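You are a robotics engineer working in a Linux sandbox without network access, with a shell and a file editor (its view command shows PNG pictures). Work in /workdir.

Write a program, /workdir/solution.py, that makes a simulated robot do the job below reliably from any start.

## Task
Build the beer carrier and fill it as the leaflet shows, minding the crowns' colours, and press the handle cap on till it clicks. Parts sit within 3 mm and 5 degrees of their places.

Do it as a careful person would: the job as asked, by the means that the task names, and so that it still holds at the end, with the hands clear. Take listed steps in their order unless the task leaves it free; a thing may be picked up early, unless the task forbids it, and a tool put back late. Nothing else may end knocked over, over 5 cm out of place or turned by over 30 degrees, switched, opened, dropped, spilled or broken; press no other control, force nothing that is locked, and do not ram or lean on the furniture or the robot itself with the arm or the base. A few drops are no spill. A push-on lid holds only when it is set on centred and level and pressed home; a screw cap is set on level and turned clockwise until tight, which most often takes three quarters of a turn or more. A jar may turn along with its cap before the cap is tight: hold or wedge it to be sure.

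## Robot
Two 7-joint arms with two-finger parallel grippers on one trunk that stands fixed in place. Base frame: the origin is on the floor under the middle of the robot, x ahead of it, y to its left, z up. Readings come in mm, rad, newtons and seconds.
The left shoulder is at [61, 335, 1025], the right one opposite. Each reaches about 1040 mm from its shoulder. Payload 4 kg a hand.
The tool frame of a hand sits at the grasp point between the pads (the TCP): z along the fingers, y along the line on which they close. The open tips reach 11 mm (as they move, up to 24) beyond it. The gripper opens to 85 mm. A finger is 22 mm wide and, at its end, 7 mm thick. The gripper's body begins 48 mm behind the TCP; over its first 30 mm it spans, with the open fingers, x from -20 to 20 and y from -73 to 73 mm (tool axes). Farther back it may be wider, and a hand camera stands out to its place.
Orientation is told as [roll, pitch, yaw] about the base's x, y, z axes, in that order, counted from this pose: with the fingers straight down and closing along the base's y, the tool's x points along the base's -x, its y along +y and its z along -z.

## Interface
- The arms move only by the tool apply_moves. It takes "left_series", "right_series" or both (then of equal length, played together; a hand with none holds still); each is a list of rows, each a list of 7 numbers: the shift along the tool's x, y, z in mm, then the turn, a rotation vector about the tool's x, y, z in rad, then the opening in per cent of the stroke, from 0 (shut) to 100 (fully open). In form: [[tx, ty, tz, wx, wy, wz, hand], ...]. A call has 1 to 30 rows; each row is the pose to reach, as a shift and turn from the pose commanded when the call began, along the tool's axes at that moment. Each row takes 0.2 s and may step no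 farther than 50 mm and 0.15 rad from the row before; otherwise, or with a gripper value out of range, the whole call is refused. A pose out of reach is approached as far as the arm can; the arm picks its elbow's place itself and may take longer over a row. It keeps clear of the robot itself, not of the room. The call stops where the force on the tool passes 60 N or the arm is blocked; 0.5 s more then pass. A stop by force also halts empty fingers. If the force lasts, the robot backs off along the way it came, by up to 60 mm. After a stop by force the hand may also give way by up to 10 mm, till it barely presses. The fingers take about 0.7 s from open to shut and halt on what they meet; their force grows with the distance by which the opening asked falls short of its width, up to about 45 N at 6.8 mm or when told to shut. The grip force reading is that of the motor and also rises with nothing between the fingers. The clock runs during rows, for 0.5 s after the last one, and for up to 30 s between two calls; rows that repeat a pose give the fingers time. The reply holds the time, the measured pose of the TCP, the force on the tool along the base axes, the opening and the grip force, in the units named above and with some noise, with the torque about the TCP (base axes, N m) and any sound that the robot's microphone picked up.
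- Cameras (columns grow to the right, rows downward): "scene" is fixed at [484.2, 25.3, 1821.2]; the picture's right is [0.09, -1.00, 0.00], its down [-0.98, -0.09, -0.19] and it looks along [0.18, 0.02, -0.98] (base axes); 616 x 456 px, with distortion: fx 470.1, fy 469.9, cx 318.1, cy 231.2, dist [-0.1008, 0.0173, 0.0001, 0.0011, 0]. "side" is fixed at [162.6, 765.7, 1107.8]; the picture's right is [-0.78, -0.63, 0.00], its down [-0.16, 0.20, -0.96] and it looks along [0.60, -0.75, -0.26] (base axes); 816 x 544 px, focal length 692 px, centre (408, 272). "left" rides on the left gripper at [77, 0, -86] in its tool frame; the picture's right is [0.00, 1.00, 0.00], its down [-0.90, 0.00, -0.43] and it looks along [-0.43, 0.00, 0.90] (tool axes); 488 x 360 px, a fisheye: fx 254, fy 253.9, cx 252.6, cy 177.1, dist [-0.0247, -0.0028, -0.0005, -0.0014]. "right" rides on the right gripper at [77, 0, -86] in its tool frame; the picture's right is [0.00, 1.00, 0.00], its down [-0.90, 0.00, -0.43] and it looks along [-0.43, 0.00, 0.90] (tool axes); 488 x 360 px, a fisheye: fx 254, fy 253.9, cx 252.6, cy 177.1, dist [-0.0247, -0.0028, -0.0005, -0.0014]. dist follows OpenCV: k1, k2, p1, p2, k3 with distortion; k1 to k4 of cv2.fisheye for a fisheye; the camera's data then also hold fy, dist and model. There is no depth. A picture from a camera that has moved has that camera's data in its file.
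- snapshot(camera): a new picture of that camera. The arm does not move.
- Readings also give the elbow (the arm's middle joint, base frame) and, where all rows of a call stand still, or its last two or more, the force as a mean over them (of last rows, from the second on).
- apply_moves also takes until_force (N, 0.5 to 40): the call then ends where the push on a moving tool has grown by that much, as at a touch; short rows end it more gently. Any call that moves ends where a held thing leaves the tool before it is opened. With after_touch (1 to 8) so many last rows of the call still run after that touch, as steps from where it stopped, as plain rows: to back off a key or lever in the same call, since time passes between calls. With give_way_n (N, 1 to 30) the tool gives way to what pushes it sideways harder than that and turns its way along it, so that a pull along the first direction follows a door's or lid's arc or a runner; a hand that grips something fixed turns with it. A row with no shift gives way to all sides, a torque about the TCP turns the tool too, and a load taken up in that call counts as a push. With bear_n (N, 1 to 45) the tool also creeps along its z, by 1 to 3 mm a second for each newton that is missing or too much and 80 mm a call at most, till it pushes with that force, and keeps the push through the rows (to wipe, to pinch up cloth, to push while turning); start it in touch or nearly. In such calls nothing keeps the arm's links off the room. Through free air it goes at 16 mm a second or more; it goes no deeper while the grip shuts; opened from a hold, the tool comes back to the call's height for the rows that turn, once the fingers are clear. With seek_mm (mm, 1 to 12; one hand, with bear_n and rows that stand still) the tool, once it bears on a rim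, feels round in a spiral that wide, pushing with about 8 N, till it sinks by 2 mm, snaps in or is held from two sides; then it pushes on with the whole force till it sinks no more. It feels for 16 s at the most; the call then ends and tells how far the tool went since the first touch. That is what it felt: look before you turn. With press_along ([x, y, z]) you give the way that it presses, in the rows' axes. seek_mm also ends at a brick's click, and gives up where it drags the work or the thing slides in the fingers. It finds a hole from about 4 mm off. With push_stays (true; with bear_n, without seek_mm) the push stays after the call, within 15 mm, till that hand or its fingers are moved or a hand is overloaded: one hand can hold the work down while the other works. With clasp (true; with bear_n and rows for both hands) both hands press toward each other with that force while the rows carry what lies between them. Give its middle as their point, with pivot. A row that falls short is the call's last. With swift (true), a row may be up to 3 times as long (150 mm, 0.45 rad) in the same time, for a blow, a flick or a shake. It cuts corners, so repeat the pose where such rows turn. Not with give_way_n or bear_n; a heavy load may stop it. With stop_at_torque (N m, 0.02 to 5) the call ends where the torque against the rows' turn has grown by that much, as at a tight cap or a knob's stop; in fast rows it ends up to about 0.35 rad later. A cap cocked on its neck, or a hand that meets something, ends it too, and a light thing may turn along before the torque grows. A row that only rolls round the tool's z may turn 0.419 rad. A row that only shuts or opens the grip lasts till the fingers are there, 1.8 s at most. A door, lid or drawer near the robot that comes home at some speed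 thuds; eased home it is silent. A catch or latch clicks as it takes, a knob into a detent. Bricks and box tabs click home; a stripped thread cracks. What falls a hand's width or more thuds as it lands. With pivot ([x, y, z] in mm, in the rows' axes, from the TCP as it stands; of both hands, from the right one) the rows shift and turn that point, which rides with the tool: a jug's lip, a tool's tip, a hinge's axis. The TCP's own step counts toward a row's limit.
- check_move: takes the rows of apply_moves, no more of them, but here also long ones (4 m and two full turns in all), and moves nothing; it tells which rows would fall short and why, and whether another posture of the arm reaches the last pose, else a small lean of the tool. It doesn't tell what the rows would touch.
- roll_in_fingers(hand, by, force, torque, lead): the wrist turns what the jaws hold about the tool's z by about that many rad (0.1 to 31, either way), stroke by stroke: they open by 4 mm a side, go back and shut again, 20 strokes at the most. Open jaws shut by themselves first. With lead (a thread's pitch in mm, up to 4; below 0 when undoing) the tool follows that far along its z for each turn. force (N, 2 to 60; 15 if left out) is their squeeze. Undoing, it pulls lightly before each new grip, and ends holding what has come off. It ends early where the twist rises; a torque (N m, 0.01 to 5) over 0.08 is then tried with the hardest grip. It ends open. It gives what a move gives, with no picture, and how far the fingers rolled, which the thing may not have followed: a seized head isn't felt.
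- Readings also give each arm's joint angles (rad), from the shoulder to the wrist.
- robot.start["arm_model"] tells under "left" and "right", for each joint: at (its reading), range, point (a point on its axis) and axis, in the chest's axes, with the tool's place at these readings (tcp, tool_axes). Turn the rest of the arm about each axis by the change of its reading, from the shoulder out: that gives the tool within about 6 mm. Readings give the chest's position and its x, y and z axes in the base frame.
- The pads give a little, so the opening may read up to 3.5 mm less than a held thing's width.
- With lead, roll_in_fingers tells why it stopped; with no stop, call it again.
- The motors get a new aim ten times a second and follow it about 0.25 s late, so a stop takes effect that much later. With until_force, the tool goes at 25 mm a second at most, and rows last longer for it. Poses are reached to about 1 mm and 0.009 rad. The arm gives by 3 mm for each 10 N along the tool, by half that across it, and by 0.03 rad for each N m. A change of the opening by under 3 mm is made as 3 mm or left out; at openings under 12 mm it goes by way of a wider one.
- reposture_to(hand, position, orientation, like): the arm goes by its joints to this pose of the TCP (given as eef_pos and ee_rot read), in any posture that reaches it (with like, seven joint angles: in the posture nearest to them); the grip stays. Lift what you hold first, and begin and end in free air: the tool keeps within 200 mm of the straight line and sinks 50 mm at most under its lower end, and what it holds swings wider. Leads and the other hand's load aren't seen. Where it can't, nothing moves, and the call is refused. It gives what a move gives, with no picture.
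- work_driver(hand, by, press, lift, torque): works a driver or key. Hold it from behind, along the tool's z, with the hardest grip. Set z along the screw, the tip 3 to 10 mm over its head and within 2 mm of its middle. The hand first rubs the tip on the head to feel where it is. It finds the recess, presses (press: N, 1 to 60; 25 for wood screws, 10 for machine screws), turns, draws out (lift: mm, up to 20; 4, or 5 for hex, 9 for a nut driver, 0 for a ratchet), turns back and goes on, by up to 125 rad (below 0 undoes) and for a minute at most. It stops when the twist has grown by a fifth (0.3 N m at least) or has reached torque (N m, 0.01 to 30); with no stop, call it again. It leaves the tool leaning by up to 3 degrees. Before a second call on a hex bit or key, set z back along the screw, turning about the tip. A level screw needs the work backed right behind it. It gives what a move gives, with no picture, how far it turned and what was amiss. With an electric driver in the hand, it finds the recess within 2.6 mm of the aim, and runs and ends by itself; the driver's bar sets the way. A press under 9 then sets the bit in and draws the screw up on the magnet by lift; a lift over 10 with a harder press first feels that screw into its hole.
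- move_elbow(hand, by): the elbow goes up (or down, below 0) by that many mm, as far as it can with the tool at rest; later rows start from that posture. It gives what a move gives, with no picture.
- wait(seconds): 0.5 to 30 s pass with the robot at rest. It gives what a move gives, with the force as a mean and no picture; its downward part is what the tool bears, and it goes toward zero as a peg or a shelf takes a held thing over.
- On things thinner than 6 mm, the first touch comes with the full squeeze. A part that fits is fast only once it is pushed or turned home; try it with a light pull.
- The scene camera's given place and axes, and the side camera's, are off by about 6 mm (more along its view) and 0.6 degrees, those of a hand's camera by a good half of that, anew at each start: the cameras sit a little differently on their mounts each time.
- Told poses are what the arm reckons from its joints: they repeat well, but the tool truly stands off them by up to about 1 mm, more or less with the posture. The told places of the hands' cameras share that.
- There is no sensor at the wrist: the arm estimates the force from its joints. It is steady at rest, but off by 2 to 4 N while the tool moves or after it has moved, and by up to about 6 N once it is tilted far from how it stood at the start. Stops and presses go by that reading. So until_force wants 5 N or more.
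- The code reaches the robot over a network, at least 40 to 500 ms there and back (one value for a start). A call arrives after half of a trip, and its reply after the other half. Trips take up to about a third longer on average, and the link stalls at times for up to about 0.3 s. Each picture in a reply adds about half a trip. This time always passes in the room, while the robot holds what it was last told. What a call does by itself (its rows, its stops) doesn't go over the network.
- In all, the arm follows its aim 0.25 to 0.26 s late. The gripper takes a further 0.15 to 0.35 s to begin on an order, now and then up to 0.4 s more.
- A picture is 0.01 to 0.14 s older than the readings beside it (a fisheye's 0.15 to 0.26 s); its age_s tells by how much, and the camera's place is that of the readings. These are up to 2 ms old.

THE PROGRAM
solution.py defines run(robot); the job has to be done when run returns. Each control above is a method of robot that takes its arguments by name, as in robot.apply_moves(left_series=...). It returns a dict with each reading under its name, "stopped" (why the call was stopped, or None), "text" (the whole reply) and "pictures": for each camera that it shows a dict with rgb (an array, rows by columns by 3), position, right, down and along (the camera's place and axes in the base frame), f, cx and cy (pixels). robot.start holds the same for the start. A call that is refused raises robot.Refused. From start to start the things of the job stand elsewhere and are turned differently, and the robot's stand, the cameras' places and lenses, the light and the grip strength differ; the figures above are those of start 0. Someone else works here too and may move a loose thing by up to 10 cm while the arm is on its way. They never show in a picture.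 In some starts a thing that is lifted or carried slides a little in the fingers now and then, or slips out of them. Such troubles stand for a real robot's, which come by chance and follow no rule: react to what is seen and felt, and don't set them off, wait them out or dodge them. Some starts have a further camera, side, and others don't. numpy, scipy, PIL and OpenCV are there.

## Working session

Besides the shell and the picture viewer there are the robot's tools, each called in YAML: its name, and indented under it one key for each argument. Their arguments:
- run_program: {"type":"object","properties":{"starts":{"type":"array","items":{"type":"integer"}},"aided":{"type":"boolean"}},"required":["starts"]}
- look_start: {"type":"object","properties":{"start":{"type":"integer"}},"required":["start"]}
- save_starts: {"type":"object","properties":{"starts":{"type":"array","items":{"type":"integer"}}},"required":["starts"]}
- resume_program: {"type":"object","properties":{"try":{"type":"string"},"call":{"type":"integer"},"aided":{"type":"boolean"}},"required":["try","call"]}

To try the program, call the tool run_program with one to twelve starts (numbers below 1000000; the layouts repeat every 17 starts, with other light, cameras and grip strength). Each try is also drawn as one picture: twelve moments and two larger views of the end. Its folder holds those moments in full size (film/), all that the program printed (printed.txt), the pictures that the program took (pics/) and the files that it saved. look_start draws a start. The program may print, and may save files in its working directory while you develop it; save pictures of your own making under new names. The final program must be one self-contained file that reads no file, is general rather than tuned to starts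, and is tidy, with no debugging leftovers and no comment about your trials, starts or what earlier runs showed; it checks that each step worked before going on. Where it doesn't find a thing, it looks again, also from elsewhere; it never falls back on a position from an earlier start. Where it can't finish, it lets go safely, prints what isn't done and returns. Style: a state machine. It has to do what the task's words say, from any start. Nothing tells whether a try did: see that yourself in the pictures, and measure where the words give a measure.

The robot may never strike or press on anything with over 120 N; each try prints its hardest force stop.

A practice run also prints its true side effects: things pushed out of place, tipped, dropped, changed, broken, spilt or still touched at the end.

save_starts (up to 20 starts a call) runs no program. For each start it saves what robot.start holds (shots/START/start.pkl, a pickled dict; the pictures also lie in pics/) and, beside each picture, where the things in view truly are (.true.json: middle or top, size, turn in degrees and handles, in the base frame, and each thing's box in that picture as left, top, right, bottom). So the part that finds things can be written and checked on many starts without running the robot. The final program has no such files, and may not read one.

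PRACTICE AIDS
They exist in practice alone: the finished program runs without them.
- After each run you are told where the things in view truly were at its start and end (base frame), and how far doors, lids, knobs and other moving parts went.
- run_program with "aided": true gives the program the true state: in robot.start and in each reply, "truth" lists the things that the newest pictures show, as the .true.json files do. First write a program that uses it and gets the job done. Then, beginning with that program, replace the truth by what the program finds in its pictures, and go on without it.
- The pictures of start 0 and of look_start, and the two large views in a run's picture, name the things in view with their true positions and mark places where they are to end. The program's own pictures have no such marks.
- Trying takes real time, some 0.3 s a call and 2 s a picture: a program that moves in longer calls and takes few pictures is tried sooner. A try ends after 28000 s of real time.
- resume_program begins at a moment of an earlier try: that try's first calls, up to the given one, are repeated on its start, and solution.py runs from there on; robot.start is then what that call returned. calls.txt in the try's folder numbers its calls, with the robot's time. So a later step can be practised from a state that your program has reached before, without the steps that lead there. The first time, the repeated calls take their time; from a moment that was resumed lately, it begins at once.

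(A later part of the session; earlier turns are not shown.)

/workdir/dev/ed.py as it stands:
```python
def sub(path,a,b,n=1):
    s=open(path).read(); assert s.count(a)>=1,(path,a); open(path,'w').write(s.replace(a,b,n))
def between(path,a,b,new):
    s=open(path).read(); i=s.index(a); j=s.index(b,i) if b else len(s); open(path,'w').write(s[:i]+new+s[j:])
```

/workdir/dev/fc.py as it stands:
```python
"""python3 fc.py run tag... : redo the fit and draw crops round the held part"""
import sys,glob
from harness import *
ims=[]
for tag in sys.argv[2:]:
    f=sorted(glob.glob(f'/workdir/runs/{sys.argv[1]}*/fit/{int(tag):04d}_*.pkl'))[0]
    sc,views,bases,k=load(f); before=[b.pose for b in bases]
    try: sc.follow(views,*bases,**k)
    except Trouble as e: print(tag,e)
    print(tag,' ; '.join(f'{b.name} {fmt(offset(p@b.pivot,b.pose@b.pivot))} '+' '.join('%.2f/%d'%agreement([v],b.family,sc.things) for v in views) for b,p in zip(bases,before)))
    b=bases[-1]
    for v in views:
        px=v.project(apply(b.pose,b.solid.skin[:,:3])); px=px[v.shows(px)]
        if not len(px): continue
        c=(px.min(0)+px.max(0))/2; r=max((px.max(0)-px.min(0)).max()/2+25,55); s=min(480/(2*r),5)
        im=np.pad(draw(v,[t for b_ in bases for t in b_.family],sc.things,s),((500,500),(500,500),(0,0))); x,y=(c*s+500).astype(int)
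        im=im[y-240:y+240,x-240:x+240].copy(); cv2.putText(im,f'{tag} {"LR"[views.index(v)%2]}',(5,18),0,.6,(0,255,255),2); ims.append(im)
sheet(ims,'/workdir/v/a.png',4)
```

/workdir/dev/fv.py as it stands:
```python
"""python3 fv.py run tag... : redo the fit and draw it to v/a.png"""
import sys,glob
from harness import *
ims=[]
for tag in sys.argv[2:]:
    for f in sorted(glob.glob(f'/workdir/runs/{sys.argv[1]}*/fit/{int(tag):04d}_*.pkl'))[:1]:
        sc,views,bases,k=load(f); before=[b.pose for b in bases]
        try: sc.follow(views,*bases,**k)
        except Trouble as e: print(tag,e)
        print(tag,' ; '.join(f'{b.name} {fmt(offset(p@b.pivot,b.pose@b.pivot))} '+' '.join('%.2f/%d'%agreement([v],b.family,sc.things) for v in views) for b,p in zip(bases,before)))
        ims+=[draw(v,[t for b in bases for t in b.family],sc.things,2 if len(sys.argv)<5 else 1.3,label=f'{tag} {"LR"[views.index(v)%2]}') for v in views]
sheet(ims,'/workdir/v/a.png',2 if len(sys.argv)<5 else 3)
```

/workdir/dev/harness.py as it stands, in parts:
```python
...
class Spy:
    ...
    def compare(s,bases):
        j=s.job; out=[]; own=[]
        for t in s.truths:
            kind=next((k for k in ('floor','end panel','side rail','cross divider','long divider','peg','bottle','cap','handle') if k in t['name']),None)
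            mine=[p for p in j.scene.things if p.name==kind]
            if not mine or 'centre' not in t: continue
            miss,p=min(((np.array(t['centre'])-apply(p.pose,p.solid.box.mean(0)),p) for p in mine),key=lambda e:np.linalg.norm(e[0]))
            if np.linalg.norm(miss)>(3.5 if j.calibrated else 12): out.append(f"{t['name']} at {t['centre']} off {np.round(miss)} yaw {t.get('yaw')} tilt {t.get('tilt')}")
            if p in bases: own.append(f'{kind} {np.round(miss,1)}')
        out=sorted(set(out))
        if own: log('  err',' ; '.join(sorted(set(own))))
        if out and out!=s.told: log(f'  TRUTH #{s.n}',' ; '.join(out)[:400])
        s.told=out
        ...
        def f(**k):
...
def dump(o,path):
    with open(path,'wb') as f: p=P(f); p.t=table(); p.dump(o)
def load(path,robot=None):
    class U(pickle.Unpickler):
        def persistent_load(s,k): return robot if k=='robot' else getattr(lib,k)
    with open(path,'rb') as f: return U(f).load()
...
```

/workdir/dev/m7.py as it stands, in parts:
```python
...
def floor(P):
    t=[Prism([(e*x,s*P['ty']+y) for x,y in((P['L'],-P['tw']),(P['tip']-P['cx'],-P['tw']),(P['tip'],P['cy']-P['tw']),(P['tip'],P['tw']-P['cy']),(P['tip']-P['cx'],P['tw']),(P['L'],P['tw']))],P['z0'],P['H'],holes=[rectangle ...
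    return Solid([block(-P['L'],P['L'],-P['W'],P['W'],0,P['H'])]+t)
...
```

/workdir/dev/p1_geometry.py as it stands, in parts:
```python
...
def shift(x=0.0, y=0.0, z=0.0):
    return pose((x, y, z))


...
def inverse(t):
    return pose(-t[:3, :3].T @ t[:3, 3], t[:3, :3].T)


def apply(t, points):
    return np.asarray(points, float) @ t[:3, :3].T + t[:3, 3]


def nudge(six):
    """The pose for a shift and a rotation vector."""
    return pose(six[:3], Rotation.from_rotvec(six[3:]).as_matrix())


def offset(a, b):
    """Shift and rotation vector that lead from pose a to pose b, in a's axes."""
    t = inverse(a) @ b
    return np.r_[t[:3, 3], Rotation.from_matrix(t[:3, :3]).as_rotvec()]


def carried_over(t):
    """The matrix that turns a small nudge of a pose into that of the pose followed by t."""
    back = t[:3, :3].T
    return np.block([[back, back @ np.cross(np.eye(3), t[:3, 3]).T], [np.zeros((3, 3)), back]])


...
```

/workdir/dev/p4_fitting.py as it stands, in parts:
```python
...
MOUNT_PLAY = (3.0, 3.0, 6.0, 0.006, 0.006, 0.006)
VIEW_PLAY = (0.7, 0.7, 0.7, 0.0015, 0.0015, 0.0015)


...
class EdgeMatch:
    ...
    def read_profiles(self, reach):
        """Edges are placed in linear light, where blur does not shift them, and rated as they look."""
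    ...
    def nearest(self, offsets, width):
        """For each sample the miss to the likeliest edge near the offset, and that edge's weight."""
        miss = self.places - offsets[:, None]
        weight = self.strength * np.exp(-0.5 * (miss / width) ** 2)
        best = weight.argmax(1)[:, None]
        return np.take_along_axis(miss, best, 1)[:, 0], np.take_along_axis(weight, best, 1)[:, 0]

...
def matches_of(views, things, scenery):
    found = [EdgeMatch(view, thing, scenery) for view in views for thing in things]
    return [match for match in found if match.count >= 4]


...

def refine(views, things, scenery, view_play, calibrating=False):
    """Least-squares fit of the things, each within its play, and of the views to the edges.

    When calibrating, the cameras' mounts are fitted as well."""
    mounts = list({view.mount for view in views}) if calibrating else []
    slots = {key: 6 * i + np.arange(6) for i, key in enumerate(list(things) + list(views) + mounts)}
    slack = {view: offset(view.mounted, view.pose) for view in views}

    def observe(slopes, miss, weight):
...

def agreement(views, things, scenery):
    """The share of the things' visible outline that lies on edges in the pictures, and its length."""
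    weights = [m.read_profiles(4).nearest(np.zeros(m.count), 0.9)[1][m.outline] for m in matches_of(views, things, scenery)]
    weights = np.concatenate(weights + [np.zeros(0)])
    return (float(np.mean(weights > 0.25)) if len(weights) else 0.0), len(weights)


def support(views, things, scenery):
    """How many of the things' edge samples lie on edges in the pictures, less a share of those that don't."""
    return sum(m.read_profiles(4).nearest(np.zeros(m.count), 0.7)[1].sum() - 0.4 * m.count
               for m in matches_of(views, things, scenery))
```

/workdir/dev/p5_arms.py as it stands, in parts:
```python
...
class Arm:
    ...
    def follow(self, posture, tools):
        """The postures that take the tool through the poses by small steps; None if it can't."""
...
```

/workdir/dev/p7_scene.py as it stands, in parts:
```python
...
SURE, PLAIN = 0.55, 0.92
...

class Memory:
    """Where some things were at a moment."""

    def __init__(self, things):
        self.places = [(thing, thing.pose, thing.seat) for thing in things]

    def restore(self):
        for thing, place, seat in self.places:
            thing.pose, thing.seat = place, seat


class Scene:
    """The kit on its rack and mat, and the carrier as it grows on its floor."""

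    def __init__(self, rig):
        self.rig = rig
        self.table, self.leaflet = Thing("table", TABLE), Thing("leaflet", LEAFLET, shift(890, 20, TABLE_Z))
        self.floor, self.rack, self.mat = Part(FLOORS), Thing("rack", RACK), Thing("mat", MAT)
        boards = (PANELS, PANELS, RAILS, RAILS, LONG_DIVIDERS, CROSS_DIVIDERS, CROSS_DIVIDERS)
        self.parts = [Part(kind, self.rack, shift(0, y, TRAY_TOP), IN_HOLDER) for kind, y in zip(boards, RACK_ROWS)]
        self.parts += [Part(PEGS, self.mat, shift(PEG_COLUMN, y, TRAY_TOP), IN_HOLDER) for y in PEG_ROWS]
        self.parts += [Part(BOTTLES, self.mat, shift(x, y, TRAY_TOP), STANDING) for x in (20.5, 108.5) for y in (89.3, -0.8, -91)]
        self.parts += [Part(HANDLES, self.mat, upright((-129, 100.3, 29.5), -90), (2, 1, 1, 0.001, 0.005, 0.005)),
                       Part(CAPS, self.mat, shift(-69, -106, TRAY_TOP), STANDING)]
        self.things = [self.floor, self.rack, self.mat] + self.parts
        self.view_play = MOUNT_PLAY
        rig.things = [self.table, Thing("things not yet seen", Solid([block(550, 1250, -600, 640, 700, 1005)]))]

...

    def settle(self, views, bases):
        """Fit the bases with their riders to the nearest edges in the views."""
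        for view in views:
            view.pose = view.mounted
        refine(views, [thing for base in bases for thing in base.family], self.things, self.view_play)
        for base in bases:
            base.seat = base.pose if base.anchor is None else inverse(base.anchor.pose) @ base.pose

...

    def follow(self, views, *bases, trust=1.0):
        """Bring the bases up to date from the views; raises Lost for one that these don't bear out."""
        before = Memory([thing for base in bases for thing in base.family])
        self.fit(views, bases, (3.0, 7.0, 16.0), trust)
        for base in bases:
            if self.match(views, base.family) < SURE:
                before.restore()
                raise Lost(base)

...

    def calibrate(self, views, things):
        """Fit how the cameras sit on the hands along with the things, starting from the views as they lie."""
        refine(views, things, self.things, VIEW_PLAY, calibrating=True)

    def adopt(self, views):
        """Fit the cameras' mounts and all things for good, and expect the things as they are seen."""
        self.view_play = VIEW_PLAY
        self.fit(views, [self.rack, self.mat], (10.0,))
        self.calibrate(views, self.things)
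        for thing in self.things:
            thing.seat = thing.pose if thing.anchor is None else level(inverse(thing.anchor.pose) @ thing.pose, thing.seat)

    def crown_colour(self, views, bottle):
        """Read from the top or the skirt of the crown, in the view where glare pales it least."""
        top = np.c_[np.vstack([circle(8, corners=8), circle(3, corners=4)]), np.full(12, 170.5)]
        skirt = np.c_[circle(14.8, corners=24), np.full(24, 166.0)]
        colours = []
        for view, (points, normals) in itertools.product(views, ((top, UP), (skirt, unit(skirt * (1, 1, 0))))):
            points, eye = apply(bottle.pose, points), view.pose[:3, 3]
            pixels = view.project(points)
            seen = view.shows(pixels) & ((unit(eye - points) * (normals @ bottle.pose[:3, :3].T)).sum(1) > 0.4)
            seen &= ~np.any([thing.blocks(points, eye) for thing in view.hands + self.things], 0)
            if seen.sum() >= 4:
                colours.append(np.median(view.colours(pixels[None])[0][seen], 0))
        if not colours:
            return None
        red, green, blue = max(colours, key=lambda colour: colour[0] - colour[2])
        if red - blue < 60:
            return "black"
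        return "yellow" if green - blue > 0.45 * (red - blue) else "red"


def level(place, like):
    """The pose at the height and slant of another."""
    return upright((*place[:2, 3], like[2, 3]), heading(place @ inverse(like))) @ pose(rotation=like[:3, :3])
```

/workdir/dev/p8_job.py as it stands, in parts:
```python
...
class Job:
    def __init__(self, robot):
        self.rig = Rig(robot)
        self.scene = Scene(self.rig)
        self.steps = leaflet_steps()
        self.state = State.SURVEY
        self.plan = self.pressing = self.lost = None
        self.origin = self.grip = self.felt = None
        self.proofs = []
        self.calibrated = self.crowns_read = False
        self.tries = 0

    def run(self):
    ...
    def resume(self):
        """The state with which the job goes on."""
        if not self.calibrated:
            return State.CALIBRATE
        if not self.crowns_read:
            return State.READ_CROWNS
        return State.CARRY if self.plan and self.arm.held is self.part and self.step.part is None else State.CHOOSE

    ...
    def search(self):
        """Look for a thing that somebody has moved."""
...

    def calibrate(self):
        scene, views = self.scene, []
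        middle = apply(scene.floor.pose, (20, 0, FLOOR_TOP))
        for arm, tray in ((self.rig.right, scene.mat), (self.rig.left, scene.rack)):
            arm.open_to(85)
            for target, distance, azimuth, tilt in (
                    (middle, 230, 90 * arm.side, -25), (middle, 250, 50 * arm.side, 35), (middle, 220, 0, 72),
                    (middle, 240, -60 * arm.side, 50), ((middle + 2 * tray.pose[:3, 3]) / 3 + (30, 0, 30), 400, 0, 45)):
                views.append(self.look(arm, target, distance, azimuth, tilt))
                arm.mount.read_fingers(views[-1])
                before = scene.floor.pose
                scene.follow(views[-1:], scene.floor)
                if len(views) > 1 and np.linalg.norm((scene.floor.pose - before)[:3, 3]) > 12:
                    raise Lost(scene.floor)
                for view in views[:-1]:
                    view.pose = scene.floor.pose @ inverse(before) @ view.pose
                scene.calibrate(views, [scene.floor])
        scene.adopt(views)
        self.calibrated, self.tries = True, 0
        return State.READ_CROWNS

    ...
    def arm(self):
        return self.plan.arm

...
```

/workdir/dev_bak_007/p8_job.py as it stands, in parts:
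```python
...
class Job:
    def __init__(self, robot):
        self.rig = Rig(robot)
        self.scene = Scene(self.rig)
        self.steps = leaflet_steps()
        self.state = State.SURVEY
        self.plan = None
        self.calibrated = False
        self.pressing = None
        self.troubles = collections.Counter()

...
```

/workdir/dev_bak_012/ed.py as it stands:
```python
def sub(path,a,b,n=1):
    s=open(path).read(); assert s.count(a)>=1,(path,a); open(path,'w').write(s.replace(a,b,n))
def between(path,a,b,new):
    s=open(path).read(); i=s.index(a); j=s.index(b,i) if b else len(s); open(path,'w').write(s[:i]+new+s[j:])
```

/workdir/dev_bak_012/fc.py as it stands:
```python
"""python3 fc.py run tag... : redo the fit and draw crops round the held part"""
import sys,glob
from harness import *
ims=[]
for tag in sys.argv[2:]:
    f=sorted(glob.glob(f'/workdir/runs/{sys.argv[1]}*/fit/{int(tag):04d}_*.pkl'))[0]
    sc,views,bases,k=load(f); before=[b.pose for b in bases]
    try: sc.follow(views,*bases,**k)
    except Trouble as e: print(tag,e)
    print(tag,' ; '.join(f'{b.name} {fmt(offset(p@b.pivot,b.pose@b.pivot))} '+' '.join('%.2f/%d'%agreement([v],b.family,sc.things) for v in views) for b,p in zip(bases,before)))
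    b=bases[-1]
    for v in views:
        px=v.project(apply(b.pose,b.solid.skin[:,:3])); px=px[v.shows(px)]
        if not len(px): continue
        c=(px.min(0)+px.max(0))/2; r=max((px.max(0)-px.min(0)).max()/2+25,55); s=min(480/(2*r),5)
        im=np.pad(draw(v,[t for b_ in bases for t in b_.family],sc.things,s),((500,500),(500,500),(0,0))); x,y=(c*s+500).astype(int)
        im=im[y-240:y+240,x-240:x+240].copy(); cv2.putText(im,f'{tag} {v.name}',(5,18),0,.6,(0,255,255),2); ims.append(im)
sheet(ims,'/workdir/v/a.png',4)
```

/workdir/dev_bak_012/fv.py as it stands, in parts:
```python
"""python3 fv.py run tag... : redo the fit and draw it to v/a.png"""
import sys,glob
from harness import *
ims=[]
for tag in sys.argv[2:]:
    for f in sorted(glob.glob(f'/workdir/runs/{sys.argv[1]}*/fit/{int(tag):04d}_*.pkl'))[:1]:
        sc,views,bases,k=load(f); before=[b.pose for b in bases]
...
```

```bash
cd /workdir/dev; cat > t20.py <<'E'
"""Replay the two-view fits of a run; part-against-floor error by the truth."""
import sys,glob,time,multiprocessing as mp
from harness import *
def one(f):
    sc,views,bases,k=load(f)
    if len(views)<2 or len(bases)<2: return None
    part=bases[1]; held=part.anchor is not None
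    if held and 'right' in part.anchor.name and not getattr(views[0],'led',0) and hasattr(Scene,'register'): views=views[::-1]
    if hasattr(Scene,'register'): sc.calibrated=True
    t=time.process_time(); lost=0
    try: sc.follow(views,*bases,**k)
    except Lost: lost=1
    def err(p,key):
        c=apply(p.pose,p.solid.box.mean(0)); e=[np.array(x['centre'])-c for x in sc.truth if key in x['name'] and 'centre' in x]
        return min(e,key=np.linalg.norm) if e else np.full(3,np.nan)
    rel=err(part,part.name)-err(sc.floor,'floor')
    if np.linalg.norm(rel)>40: rel[:]=np.nan
    return dict(f=f.split('/')[-3][4:]+':'+f.split('/')[-1][:4],name=part.name,held=held,rel=rel,lost=lost,cpu=time.process_time()-t,P=inverse(sc.floor.pose)@part.pose,
        fl=[agreement([v],sc.floor.family,sc.things) for v in views],pt=[agreement([v],[part],sc.things) for v in views],sup=support(views,sc.floor.family+[part],sc.things))
if __name__=='__main__':
    with mp.Pool(2) as p: R=[r for r in p.map(one,sorted(glob.glob(f'/workdir/runs/{sys.argv[1]}*/fit/*.pkl')),2) if r]
    pickle.dump(R,open(sys.argv[2],'wb'))
    print(len(R),'lost',sum(r['lost'] for r in R),'cpu %.1f'%np.mean([r['cpu'] for r in R]),'support %.1f'%np.mean([r['sup'] for r in R]),'floor views under .75:',sum(a<.75 and n>40 for r in R for a,n in r['fl']))
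    for n in sorted({r['name'] for r in R}):
        for h in(True,False):
            e=np.array([r['rel'] for r in R if r['name']==n and r['held']==h]).reshape(-1,3); e=e[~np.isnan(e[:,0])]
            if len(e): print(f'  {n:14}',h,len(e),'mean',e.mean(0),'sd',e.std(0),'max',np.abs(e-np.median(e,0)).max(0))
E
export OMP_NUM_THREADS=1; time python t20.py 012 /tmp/old.pkl
```

```text
127 lost 0 cpu 1.3 support 406.4 floor views under .75: 6
  bottle         True 18 mean [ 0.07  0.64 -1.2 ] sd [0.72 1.2  0.87] max [1.34 2.37 2.19]
  bottle         False 9 mean [ 0.11  0.16 -1.05] sd [0.49 0.72 1.18] max [0.84 1.7  3.32]
  cross divider  True 4 mean [ 0.38 -0.61  0.07] sd [0.55 0.19 0.29] max [1.   0.28 0.59]
  cross divider  False 4 mean [-0.11 -0.67 -0.02] sd [0.72 0.34 0.22] max [1.14 0.59 0.45]
  end panel      True 22 mean [ 0.55 -0.01  0.84] sd [0.77 0.68 0.49] max [2.34 1.64 1.48]
  end panel      False 7 mean [0.09 0.2  0.68] sd [0.43 0.62 0.36] max [0.61 1.19 0.68]
  long divider   True 4 mean [-0.26 -0.42  0.26] sd [0.61 0.42 0.28] max [0.95 0.7  0.36]
  long divider   False 2 mean [-0.32 -0.55  0.19] sd [0.61 0.39 0.12] max [0.61 0.39 0.12]
  peg            True 13 mean [-0.23  0.23  0.02] sd [0.44 1.25 0.42] max [1.13 2.93 0.81]
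  peg            False 12 mean [-0.21 -0.4  -0.36] sd [0.58 0.44 0.37] max [1.44 0.76 0.59]
  side rail      True 5 mean [ 0.25 -0.36  0.02] sd [0.7  0.46 0.18] max [1.78 0.93 0.24]
  side rail      False 5 mean [-0.04 -0.73 -0.02] sd [0.58 0.34 0.21] max [0.98 0.55 0.53]
real	1m32.889s
user	3m1.958s
sys	0m0.644s
```

```bash
cd /workdir; grep -v TRUTH runs/012_start24/log.txt | grep -B12 -A14 "held thing left" | cut -c1-200 | head -60; grep -l "held thing left" runs/*/log.txt runs/*/printed.txt; cat dev/slides.py | head -30
```

```text
== choose @279 t545 
  plan near side rail left part 3 grip 1 cost 1.0
== fetch @279 t545 near side rail
  #280 repos l t548 [664.3  28.9 990.9] F [0.7, -0.9, -0.6] M [0.14, -0.01, -0.06] gap 22.0   
  #281 repos l t552 [696.8 325.2 852.9] F [-0.3, -2.6, 1.8] M [0.45, -0.11, 0.01] gap 22.0   
  FIT 0283_40 rack moved [0.4 -0.2 0.1 | -0.0 0.0 -0.1] 0.97/453 cpu 0.2
  #284 apply l t556 [709.7 327.1 804.2] F [2.3, -0.5, 3.6] M [0.03, 0.2, -0.11] gap 22.0 rows 9 [ 0.5  0.1 50. ] {'until_force': 12} 
  #285 apply l t558 [709.5 327.6 804.5] F [1.2, 0.8, 3.7] M [0.03, 0.18, 0.07] gap 6.0 rows 2 [0. 0. 0.]  
  #286 apply l t561 [710.  326.8 879.6] F [0.0, -0.3, -0.7] M [0.14, -0.11, -0.11] gap 6.0 rows 10 [ 19.3   0.1 -72.5] {'until_force': 30} 
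== carry @286 t561 near side rail
  #287 repos r t566 [ 390.9 -308.  1069.9] F [2.1, -1.0, -2.7] M [0.05, 0.24, 0.0] gap 85.2   
  #288 repos r t568 [ 369.8 -429.9 1100.1] F [0.8, -1.5, -0.4] M [0.28, 0.04, 0.07] gap 85.2   
  #289 repos l t572 [713.4 327.5 954.3] F [-0.7, -0.7, 2.6] M [0.2, -0.21, -0.13] gap 0.0   STOP stopped (left hand): the held thing left the tool; the commanded pose is now the measured 
     | stopped (left hand): the held thing left the tool; the commanded pose is now the measured one
PRINT carry: the side rail slipped out of the left hand
== give_up @289 t572 near side rail
  #290 repos l t575 [ 370.   429.8 1100.8] F [2.0, -1.5, 1.2] M [0.33, 0.14, 0.04] gap 0.0   
  #291 repos r t576 [ 370.  -429.6 1100. ] F [-0.1, -2.8, -0.2] M [0.42, -0.18, 0.04] gap 85.2   
PRINT Not done: near side rail, right cross divider, left cross divider, long divider, yellow bottle of the far row, black bottle of the far row, red bottle of the far row, red bottle of the near row,
runs/009_start9/log.txt
runs/011_start21/log.txt
runs/011_start24/log.txt
runs/012_start24/log.txt
import re,sys,glob
for d in sorted(glob.glob(f'/workdir/runs/{sys.argv[1]}*')):
    st=''; out=[]; n=0
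    for l in open(d+'/log.txt'):
        if l.startswith('=='): st=l.split()[1]; n+= st=='fetch'
        if l.startswith('  FIT') and st in('align','thread') and ' ; ' in l:
            m=re.search(r'; (.*) moved \[(.*) \| (.*)\]',l); t=[float(x) for x in m[2].split()]; r=[float(x) for x in m[3].split()]
            if max(map(abs,t))>3 or max(map(abs,r))>2.5: out.append(f'{l.split()[1][:4]} {m[1]} {t[0]},{t[2]} r{r[1]}')
    print(d[-11:],n,'fetches:',' | '.join(out))
```

```bash
cd /workdir; for r in 009_start9 011_start21 011_start24; do echo "--- $r"; grep -v "TRUTH\|FIT\|err" runs/$r/log.txt | grep -B7 -m1 "held thing left" | cut -c1-150; done; python dev/slides.py 012; python dev/slides.py 009
```

```text
--- 009_start9
  #160 repos l t343 [ 613.9 -228.2  841.9] F [-0.8, 1.0, 0.7] M [-0.23, 0.09, -0.1] gap 23.7   
  #163 apply l t348 [ 637.  -228.9  799.4] F [-0.1, 0.1, 3.4] M [-0.26, 0.31, 0.08] gap 23.7 rows 9 [-1.1  1.2 49.1] {'until_force': 12} 
  #164 apply l t349 [ 637.  -228.8  799.3] F [-0.1, 0.1, 3.5] M [-0.25, 0.3, 0.05] gap 12.0 rows 2 [0. 0. 0.]  
  #165 apply l t352 [ 637.4 -228.5  859.5] F [1.0, 1.6, 0.3] M [-0.24, 0.26, -0.27] gap 12.0 rows 8 [ 30.1   0.  -51.9] {'until_force': 30} 
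== carry @165 t352 far left peg, stood on the table
  #166 repos l t357 [ 540.6 -106.9 1037.9] F [0.0, -0.2, -0.7] M [-0.16, -0.07, -0.11] gap 12.0   
  #167 repos l t360 [ 567.4  -45.9 1026.3] F [-0.7, 1.0, 0.2] M [-0.4, -0.06, -0.15] gap 12.0   
  #168 repos l t362 [611.2 -43.1 992.5] F [0.1, 1.9, -1.9] M [-0.37, 0.13, 0.02] gap 0.0   STOP stopped (left hand): the held thing left the tool; the
--- 011_start21
  #149 apply l t381 [599.7 372.3 790. ] F [-2.4, 0.5, 2.1] M [0.1, 0.14, -0.76] gap 14.8 rows 2 [0. 0. 0.]  
  #150 apply l t385 [600.7 370.7 850.5] F [2.6, -1.0, -0.8] M [-0.49, 0.21, -0.27] gap 12.5 rows 8 [  0.1  -0.1 -60. ] {'until_force': 30} 
== carry @150 t385 peg for the near left hole
  #151 repos l t386 [601.3 369.  901.4] F [0.2, -3.4, 0.9] M [-0.22, -0.24, -0.54] gap 9.1   
PRINT carry: the peg slipped out of the left hand
== give_up @151 t386 peg for the near left hole
  #152 repos l t388 [601.5 368.7 951.6] F [0.9, -3.6, 0.0] M [-0.14, -0.1, -0.3] gap 8.3   
  #153 repos l t390 [ 417.5  428.1 1083.8] F [-1.3, 0.5, 2.7] M [-0.04, -0.25, 0.19] gap 0.0   STOP stopped (left hand): the held thing left the tool;
--- 011_start24
== choose @153 t352 
  plan peg for the far left hole left part 10 grip 3 cost 3.1
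== fetch @153 t352 peg for the far left hole
  #154 apply l t357 [ 455.   235.3 1070.2] F [0.3, -2.6, 2.9] M [0.37, 0.1, 0.06] gap 23.2 rows 2 [0. 0. 0.]  
  #155 repos l t366 [592.5 352.1 840.7] F [0.2, -0.9, 0.7] M [0.14, -0.1, 0.02] gap 23.2   
  #158 apply l t370 [589.9 352.6 789.9] F [-0.7, -1.8, 1.8] M [0.2, -0.23, 0.07] gap 23.2 rows 10 [ 1.5  2.  50.2] {'until_force': 12} 
  #159 apply l t372 [589.4 350.5 790.7] F [-1.4, -4.0, 1.4] M [0.17, -0.31, -0.9] gap 14.8 rows 2 [0. 0. 0.]  
  #160 apply l t375 [590.1 352.7 850.6] F [-0.1, -0.4, -0.5] M [0.16, -0.12, -0.02] gap 0.0 rows 8 [  0.1   0.  -60. ] {'until_force': 30} STOP stoppe
012_start21 4 fetches: 
012_start24 10 fetches: 0143 end panel -6.6,12.4 r0.2
012_start26 22 fetches: 0205 peg -3.4,-0.3 r2.5 | 0424 bottle 3.7,-0.1 r-1.2 | 0481 bottle 3.8,-1.4 r-1.5 | 0517 bottle 3.4,-0.9 r-0.6 | 0543 bottle 3.8,-0.6 r-0.6
012_start28 21 fetches: 0468 bottle -0.2,-3.2 r-0.4
/009_start0 7 fetches: 
009_start18 7 fetches: 
009_start20 7 fetches: 
009_start21 18 fetches: 0147 peg 8.1,-7.9 r-0.1 | 0358 cross divider 1.3,1.3 r-4.0 | 0439 bottle 4.4,-2.3 r-2.6 | 0443 bottle 3.8,-4.8 r-0.8 | 0470 bottle -8.2,7.3 r3.4
009_start23 1 fetches: 
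009_start24 6 fetches: 0206 peg 6.9,1.1 r-3.3 | 0232 peg -2.4,-4.5 r-0.1
/009_start5 16 fetches: 
/009_start9 5 fetches: 
```

```bash
cd /workdir; ls runs/012_start24/film | tail -5; python - <<'E'
import cv2,glob
fs=sorted(glob.glob('/workdir/runs/012_start24/film/*')); im=cv2.imread('/workdir/runs/012_start24/film.png'); print(im.shape)
h=im.shape[0]; cv2.imwrite('/workdir/v/a.png',im[int(h*.55):])
E
```

```text
07_264s.png
08_334s.png
09_414s.png
10_487s.png
11_576s.png
(1000, 1280, 3)
```

View /workdir/v/a.png

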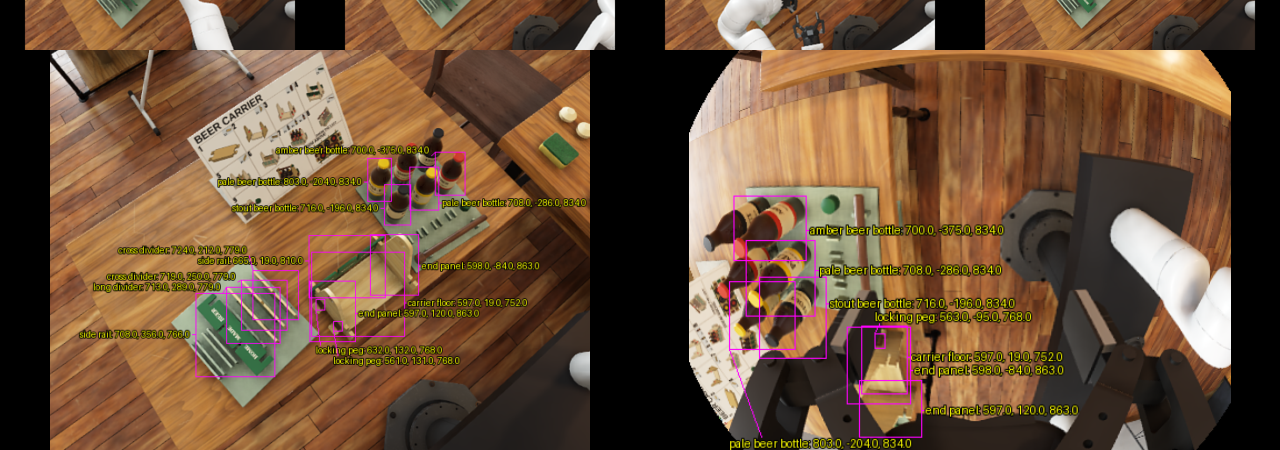

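```bash
cd /workdir/dev; python - <<'E'
from ed import *
sub('p4_fitting.py','''VIEW_PLAY = (0.7, 0.7, 0.7, 0.0015, 0.0015, 0.0015)
''','''ARM_PLAY = (1.0, 1.0, 1.0, 0.0015, 0.0015, 0.0015)
LEAD_PLAY = (0.4, 0.4, 0.4, 0.0015, 0.0015, 0.0015)
SECOND_PLAY = (2.0, 2.0, 2.0, 0.003, 0.003, 0.003)
FINE, COARSE = (2.0, 1.2, 0.8), (3.0, 2.0, 1.2, 0.8)
''')
between('p4_fitting.py','def refine(','def agreement(','''def refine(views, things, scenery, plays, widths, mounts=()):
    """Least-squares fit to the edges, sought within ever smaller widths (pixels).

    Fitted are the things, each within its play, the views that have a play, and the given mounts."""
    slots = {key: 6 * i + np.arange(6) for i, key in enumerate([*things, *plays, *mounts])}
    slack = {view: offset(view.mounted, view.pose) for view in plays}

    def observe(slopes, miss, weight):
        slopes = {key: slope for key, slope in slopes.items() if key in slots}
        index = np.concatenate([slots[key] for key in slopes])
        matrix = np.hstack(list(slopes.values()))
        normal[np.ix_(index, index)] += (matrix.T * weight) @ matrix
        right[index] += (matrix.T * weight) @ miss

    for width in widths:
        matches = [match.read_profiles(math.ceil(2 * width + 2)) for match in matches_of(views, things, scenery)]
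        for _ in range(3):
            normal, right = np.zeros((6 * len(slots),) * 2), np.zeros(6 * len(slots))
            for thing in things:
                observe({thing: carried_over(thing.pivot), thing.anchor: -carried_over(thing.seat @ thing.pivot)},
                        offset(thing.pose @ thing.pivot, thing.expected @ thing.pivot), 1 / np.maximum(thing.play, 1e-4) ** 2)
            for view, play in plays.items():
                observe({view: np.eye(6)}, -slack[view], 1 / np.square(play))
            for mount in mounts:
                observe({mount: mount.slopes}, mount.misses - mount.slopes @ offset(np.eye(4), mount.pose), 1.0)
            for match in matches:
                offsets, by_thing, by_camera = match.slopes()
                observe({match.thing: by_thing, match.view: by_camera, match.view.mount: by_camera}, *match.nearest(offsets, width))
            step = np.linalg.solve(normal, right)
            for thing in things:
                thing.pose = thing.pose @ nudge(step[slots[thing]])
            for mount in mounts:
                mount.pose = mount.pose @ nudge(step[slots[mount]])
            for view in plays:
                slack[view] += step[slots[view]]
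                view.pose = view.mounted @ nudge(slack[view])


''')
between('p7_scene.py','class Memory:','class Scene:','''class Memory:
    """Where some things and views were at a moment."""

    def __init__(self, things, views=()):
        self.things = [(thing, thing.pose, thing.seat) for thing in things]
        self.views = [(view, view.pose) for view in views]

    def restore(self):
        for thing, place, seat in self.things:
            thing.pose, thing.seat = place, seat
        for view, place in self.views:
            view.pose = place


''')
sub('p7_scene.py','''        self.view_play = MOUNT_PLAY
''','''        self.calibrated = False
''')
between('p7_scene.py','    def settle(','    def follow(','''    def settle(self, views, bases, pinned=False):
        """Fit the bases with their riders to the nearest edges in the views, as the first view's arm reckons."""
        plays = [LEAD_PLAY] + [SECOND_PLAY] * len(views) if self.calibrated else [MOUNT_PLAY] * len(views)
        refine(views, [thing for base in bases for thing in base.family], self.things,
               {} if pinned else dict(zip(views, plays)), FINE if self.calibrated else COARSE)
        for base in bases:
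            base.seat = base.pose if base.anchor is None else inverse(base.anchor.pose) @ base.pose

    def fit(self, views, bases, reaches, trust=1.0):
        """Fit the first base, line the views up on it, and fit the other bases in them."""
        for view in views:
            view.pose = view.mounted
        self.locate(views, bases[0], reaches, trust)
        for view in views if len(views) > 1 else ():
            self.register(view, views, bases[0])
        for base in bases[1:]:
            self.locate(views, base, reaches, trust, pinned=True)
        self.settle(views, bases)

    def locate(self, views, base, reaches, trust=1.0, pinned=False):
        """Fit the base where it is thought to be, or elsewhere if it fits so much better there as to outweigh the doubt."""
        expected = level(base.pose, shift(z=TABLE_Z)) if base in (self.floor, self.rack, self.mat) else base.pose
        hints, base.hints, outset = base.hints, [], Memory([], views)

        def trial(doubt, place):
            outset.restore()
            base.put(place)
            self.settle(views, [base], pinned)
            return support(views, base.family, self.things) - trust * doubt, Memory(base.family, views)

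        trials = [trial(0, expected)]
        if self.match(views, base.family) < PLAIN:
            outset.restore()
            starts = [(expected, reach, min(reach, 13)) for reach in reaches] + [(hint, 4.5, 6) for hint in hints]
            trials += [trial(*guess) for guess in self.guesses(views, base, starts)]
            max(trials, key=lambda each: each[0])[1].restore()

    def guesses(self, views, base, starts):
        """The likeliest poses with their doubts, sought from starts that are given by pose, reach and doubt."""
        lever = np.clip(0.3 * np.linalg.norm(np.diff(base.solid.box, axis=0)), 30, 140)
        spans = (base.play >= np.repeat((1.0, 0.02), 3)) / np.repeat((1.0, lever), 3)
        found = []
        for start, reach, doubt in starts:
            base.put(start)
            for place in search(views, base, self.things, reach * spans, 2 if reach > 5 else 1):
                base.put(place)
                found.append((support(views, base.family, self.things) - doubt, doubt, place))
        return [guess[1:] for guess in sorted(found, key=lambda guess: -guess[0])[:3 if base.riders else 6]]

    def register(self, view, views, base):
        """The arms' told poses disagree a little: try shifting a view that does not see the base as the others do."""
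        if self.match([view], base.family) < PLAIN:
            outset = Memory(base.family, views)
            trials = [(support(views, base.family, self.things) + 4, outset)]
            for place in search([view], base, self.things, (6, 6, 5, 0, 0, 0), 2):
                outset.restore()
                if np.linalg.norm((place - base.pose)[:3, 3]) > 1.0:
                    view.pose = base.pose @ inverse(place) @ view.pose
                    self.settle(views, [base])
                    trials.append((support(views, base.family, self.things), Memory(base.family, views)))
            max(trials, key=lambda each: each[0])[1].restore()

''')
between('p7_scene.py','    def calibrate(','    def crown_colour(','''    def calibrate(self, views, things):
        """Fit how the cameras sit on the hands along with the things, starting from the views as they lie."""
        refine(views, things, self.things, dict.fromkeys(views, ARM_PLAY), COARSE, [arm.mount for arm in self.rig.arms])

    def adopt(self, views):
        """Fit the cameras' mounts and all things for good, and expect the things as they are seen."""
        self.calibrated = True
        for tray in (self.rack, self.mat):
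            self.locate(views, tray, (10.0,), pinned=True)
        self.calibrate(views, self.things)
        for thing in self.things:
            thing.seat = thing.pose if thing.anchor is None else level(inverse(thing.anchor.pose) @ thing.pose, thing.seat)

''')
sub('p8_job.py','''        self.calibrated = self.crowns_read = False
''','''        self.crowns_read = False
''')
sub('p8_job.py','''        if not self.calibrated:
''','''        if not self.scene.calibrated:
''')
sub('p8_job.py','''        self.calibrated, self.tries = True, 0
''','''        self.tries = 0
''')
sub('harness.py','j.calibrated','j.scene.calibrated')
E
export OMP_NUM_THREADS=1; time python t20.py 012 /tmp/new.pkl; cat > t20c.py <<'E'
import sys
from lib import *
A,B=[pickle.load(open(f,'rb')) for f in sys.argv[1:3]]
for a,b in zip(A,B):
    d=offset(a['P'],b['P'])
    if np.linalg.norm(d[:3])>1.5 or abs(a['sup']-b['sup'])>15 or np.nanmax(np.abs(np.r_[0,b['rel'][:2]]))>1.9: print(a['f'],a['name'][:6],int(a['held']),'d',np.round(d[:3],1),'rel',np.round(a['rel'],1),np.round(b['rel'],1),'sup %.0f %.0f'%(a['sup'],b['sup']),' '.join('%.2f/%d'%x for x in b['fl']+b['pt']))
E
python t20c.py /tmp/old.pkl /tmp/new.pkl
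```

```text
127 lost 0 cpu 1.7 support 418.9 floor views under .75: 0
  bottle         True 18 mean [-0.11  0.34 -1.38] sd [0.93 1.02 0.8 ] max [1.5  1.98 1.96]
  bottle         False 9 mean [-0.1  -0.1  -0.51] sd [0.34 0.64 0.68] max [0.65 1.29 1.39]
  cross divider  True 4 mean [ 0.43 -0.58 -0.05] sd [0.46 0.17 0.19] max [0.83 0.29 0.38]
  cross divider  False 4 mean [-0.06 -0.56 -0.13] sd [0.57 0.36 0.2 ] max [0.91 0.81 0.29]
  end panel      True 22 mean [ 0.63 -0.29  1.08] sd [0.37 0.69 0.47] max [0.67 1.46 0.9 ]
  end panel      False 7 mean [0.19 0.16 0.47] sd [0.49 0.62 0.42] max [0.8  1.04 0.76]
  long divider   True 4 mean [-0.17 -0.53  0.23] sd [0.59 0.45 0.29] max [0.86 0.78 0.37]
  long divider   False 2 mean [-0.14 -0.61  0.19] sd [0.38 0.36 0.11] max [0.38 0.36 0.11]
  peg            True 13 mean [-0.26 -0.06 -0.01] sd [0.47 1.32 0.42] max [1.   2.81 0.78]
  peg            False 12 mean [-0.11 -0.42 -0.49] sd [0.54 0.45 0.41] max [1.26 0.85 0.74]
  side rail      True 5 mean [ 0.37 -0.46 -0.03] sd [0.6  0.46 0.11] max [1.51 0.75 0.21]
  side rail      False 5 mean [ 0.12 -0.62 -0.22] sd [0.44 0.34 0.2 ] max [0.86 0.59 0.43]
start21:0151 end pa 1 d [-3.7  0.6 -0.2] rel [-1.2  0.5  0.9] [ 1.  -0.2  1.2] sup 258 289 0.94/237 0.98/182 0.99/114 0.87/38
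start21:0160 end pa 1 d [1.9 1.  0.5] rel [1.4 0.8 1.4] [1.  0.1 1. ] sup 190 313 0.95/262 0.96/183 1.00/114 0.89/38
start21:0165 end pa 1 d [4.6 0.4 0.1] rel [2.8 0.1 1. ] [ 1.2 -0.1  1.2] sup 181 307 0.98/250 0.98/183 0.99/114 0.89/38
start21:0174 end pa 1 d [1.7 0.2 1.4] rel [ 0.7 -0.9  2.2] [-0.  -0.9  1.3] sup 111 205 0.94/268 0.85/186 0.96/114 0.97/30
start21:0179 end pa 1 d [4.7 0.4 0.6] rel [ 1.5 -1.6  1.7] [ 0.1 -1.7  1.7] sup 153 288 0.98/256 0.95/190 0.96/114 0.90/48
start21:0188 end pa 1 d [2.6 0.2 1.4] rel [ 1.5 -0.2  1.4] [ 0.7 -0.3  0.8] sup 184 327 0.95/271 0.97/188 1.00/112 0.98/42
start21:0193 end pa 1 d [1.8 0.3 0.4] rel [ 0.6 -0.6  0.5] [ 0.6 -0.9  1.1] sup 258 338 0.98/260 0.98/187 1.00/114 0.91/54
start21:0207 end pa 1 d [ 0.3  0.5 -0.1] rel [0.8 0.1 0.7] [ 1.1 -0.4  1.4] sup 308 331 0.98/260 0.96/187 0.99/112 0.88/58
start24:0198 peg 1 d [0.2 0.2 0.1] rel [-0.  -2.3  0.1] [-0.1 -2.5 -0.1] sup 184 185 0.89/140 0.88/271 0.93/27 0.57/7
start24:0227 peg 1 d [-0.1 -0.   0. ] rel [-0.4  2.6  0.4] [-0.3  2.3  0.4] sup 248 253 0.89/114 0.93/365 0.81/27 0.73/15
start26:0180 peg 1 d [-0.1  2.6 -0.8] rel [-0.8  0.8 -0. ] [-0.9 -1.7  0.7] sup 133 140 0.91/105 0.83/294 0.93/27 0.62/8
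start26:0205 peg 1 d [ 0.1  2.3 -0.1] rel [-0.6 -0.9 -0.1] [-1.  -1.3 -0. ] sup 157 160 0.93/121 0.90/257 0.96/27 0.57/7
start26:0364 cross  1 d [-0.2 -0.1  0.3] rel [-0.5 -0.7  0.5] [-0.3 -0.6  0.3] sup 477 568 0.86/571 0.94/594 0.87/68 0.95/93
start26:0371 cross  0 d [-0.4 -0.3  0.4] rel [-1.1 -1.1  0. ] [-0.9 -0.8 -0.3] sup 468 576 0.87/581 0.96/541 0.97/103 0.95/44
start26:0429 bottle 1 d [1.1 3.8 1.2] rel [-0.3  2.  -1.2] [-1.1 -0.2 -2.3] sup 407 414 0.91/304 0.91/639 0.88/24 0.90/21
start26:0449 bottle 1 d [-0.3 -0.5  0.7] rel [0.1 3.  0.9] [0.1 2.5 0.2] sup 547 558 0.87/680 0.90/668 0.97/58 0.98/58
start26:0476 bottle 1 d [0.2 0.2 1.5] rel [ 0.7  2.3 -0.5] [-0.6  0.6 -2.1] sup 625 644 0.89/819 0.91/689 0.82/57 0.93/59
start26:0494 bottle 1 d [ 0.5 -4.1 -0. ] rel [-0.7 -0.7 -2. ] [-1.4  1.4 -1.9] sup 703 691 0.95/920 0.93/626 0.77/57 0.84/43
start26:0502 bottle 0 d [-0.   0.3 -0.1] rel [-0.4  0.9 -0.7] [-0.5  0.8 -0.6] sup 629 644 0.89/627 0.94/864 0.91/57 0.94/49
start26:0584 bottle 0 d [0.4 0.4 0. ] rel [ 0.8  1.6 -0.8] [ 0.2  1.  -0.8] sup 386 577 0.84/818 0.90/850 0.89/61 0.98/62
start26:0612 handle 1 d [ 1.8 -0.4  1.2] rel [nan nan nan] [nan nan nan] sup 459 499 0.86/302 0.94/852 0.98/53 0.88/134
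start26:0633 cap 1 d [ 0.1 -1.3  1.7] rel [nan nan nan] [nan nan nan] sup 104 180 0.92/215 0.94/365 0.84/31 0.00/0
start26:0646 cap 0 d [-0.  -0.1 -0.2] rel [nan nan nan] [nan nan nan] sup 166 201 0.92/363 0.94/228 0.00/0 1.00/48
start28:0152 end pa 0 d [-0.3 -0.1  0.3] rel [0.2 0.9 0.5] [0.3 1.  0.4] sup 364 343 0.96/280 0.99/145 0.99/160 0.88/65
start28:0412 bottle 1 d [0.2 1.4 1. ] rel [-0.   0.5 -1.1] [-0.1 -0.5 -2. ] sup 628 633 0.94/725 0.92/599 0.80/35 0.93/57
start28:0425 bottle 0 d [ 0.7  0.5 -4.7] rel [ 0.   0.5 -4.1] [-0.4 -0.3  0.8] sup 559 566 0.92/611 0.88/590 0.00/0 0.96/46
start28:0481 bottle 0 d [2.3 0.4 0.3] rel [ 0.9 -0.6 -0.3] [-0.2 -1.  -0.6] sup 704 706 0.93/627 0.90/844 0.93/69 0.96/73
start28:0496 bottle 1 d [0.8 1.2 1.4] rel [nan nan nan] [nan nan nan] sup 515 525 0.93/500 0.93/704 0.89/38 0.84/58
start28:0501 bottle 1 d [-0.6  3.4 -0. ] rel [nan nan nan] [nan nan nan] sup 474 485 0.94/458 0.91/622 0.88/40 0.98/41
start28:0550 bottle 1 d [ 0.7 -2.  -0.1] rel [ 0.2 -0.6 -0.7] [ 0.   0.4 -0.5] sup 764 766 0.92/1049 0.89/872 0.91/45 0.93/67
start28:0591 handle 1 d [ 2.  -0.3  1.2] rel [nan nan nan] [nan nan nan] sup 508 510 0.92/319 0.92/865 0.98/57 0.81/134
start28:0606 handle 1 d [1.8 0.1 1. ] rel [nan nan nan] [nan nan nan] sup 515 505 0.93/332 0.94/841 1.00/59 0.85/134
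start28:0622 cap 1 d [-0.  -0.1  0. ] rel [nan nan nan] [nan nan nan] sup 346 373 0.93/592 0.89/420 0.88/26 0.00/0
real	1m56.126s
user	3m48.960s
sys	0m0.576s
```

```bash
cd /workdir/dev; python - <<'E'
from ed import *
for f in('fc.py','fv.py'):
    sub(f,"before=[b.pose for b in bases]","before=[b.pose for b in bases]; sc.calibrated=True; views=views[::-1] if sys.argv[1]<'013' and bases[-1].anchor and 'right' in bases[-1].anchor.name else views")
E
OMP_NUM_THREADS=1 python fc.py 012_start24 198 227; grep -A8 "FIT 0198" ../runs/012_start24/log.txt | grep -v TRUTH | cut -c1-170
```

```text
198 floor [-0.4 0.9 -1.1 | -0.1 -0.1 0.0] 0.89/140 0.88/271 ; peg [-1.4 -0.5 0.4 | 0.4 1.3 -0.0] 0.93/27 0.57/7
227 floor [-0.2 1.2 0.2 | -0.2 -0.1 -0.7] 0.89/114 0.93/365 ; peg [0.1 0.5 -1.0 | -0.4 1.3 0.1] 0.81/27 0.73/15
  FIT 0198_29 floor moved [-0.5 0.2 -0.3 | 0.0 -0.0 0.0] 0.89/270 0.88/140 ; peg moved [-1.0 -0.3 -0.6 | 0.3 1.4 -0.0] 0.67/6 0.81/27 cpu 1.1
  err floor [-0.2  0.6 -0.5] ; peg [-0.2 -1.7 -0.5]
  #199 apply r t409 [ 563.4 -117.2  818.6] F [-1.8, -0.3, 1.1] M [0.01, -0.24, -0.2] gap 22.0 rows 1 [1.  0.8 1. ] {'until_force': 10} 
  #200 apply r t410 [ 563.9 -112.9  813.9] F [-1.2, -1.0, 2.0] M [0.01, -0.24, -0.03] gap 22.0 rows 2 [-1.5 -0.   5.5] {'until_force': 10} 
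== lower @200 t410 near right peg
  #201 apply r t412 [ 563.2 -113.4  791.4] F [-3.6, -1.3, 9.8] M [-0.07, -0.12, 0.02] gap 22.0 rows 11 [13.1 -0.1 23. ] {'until_force': 10} 
  short [ 0.33 -0.97  0.28]
== release @201 t412 near right peg
  #202 apply r t414 [ 563.2 -113.5  791.4] F [-1.3, -0.3, 2.1] M [-0.1, -0.11, 0.02] gap 32.8 rows 2 [0. 0. 0.]  
```

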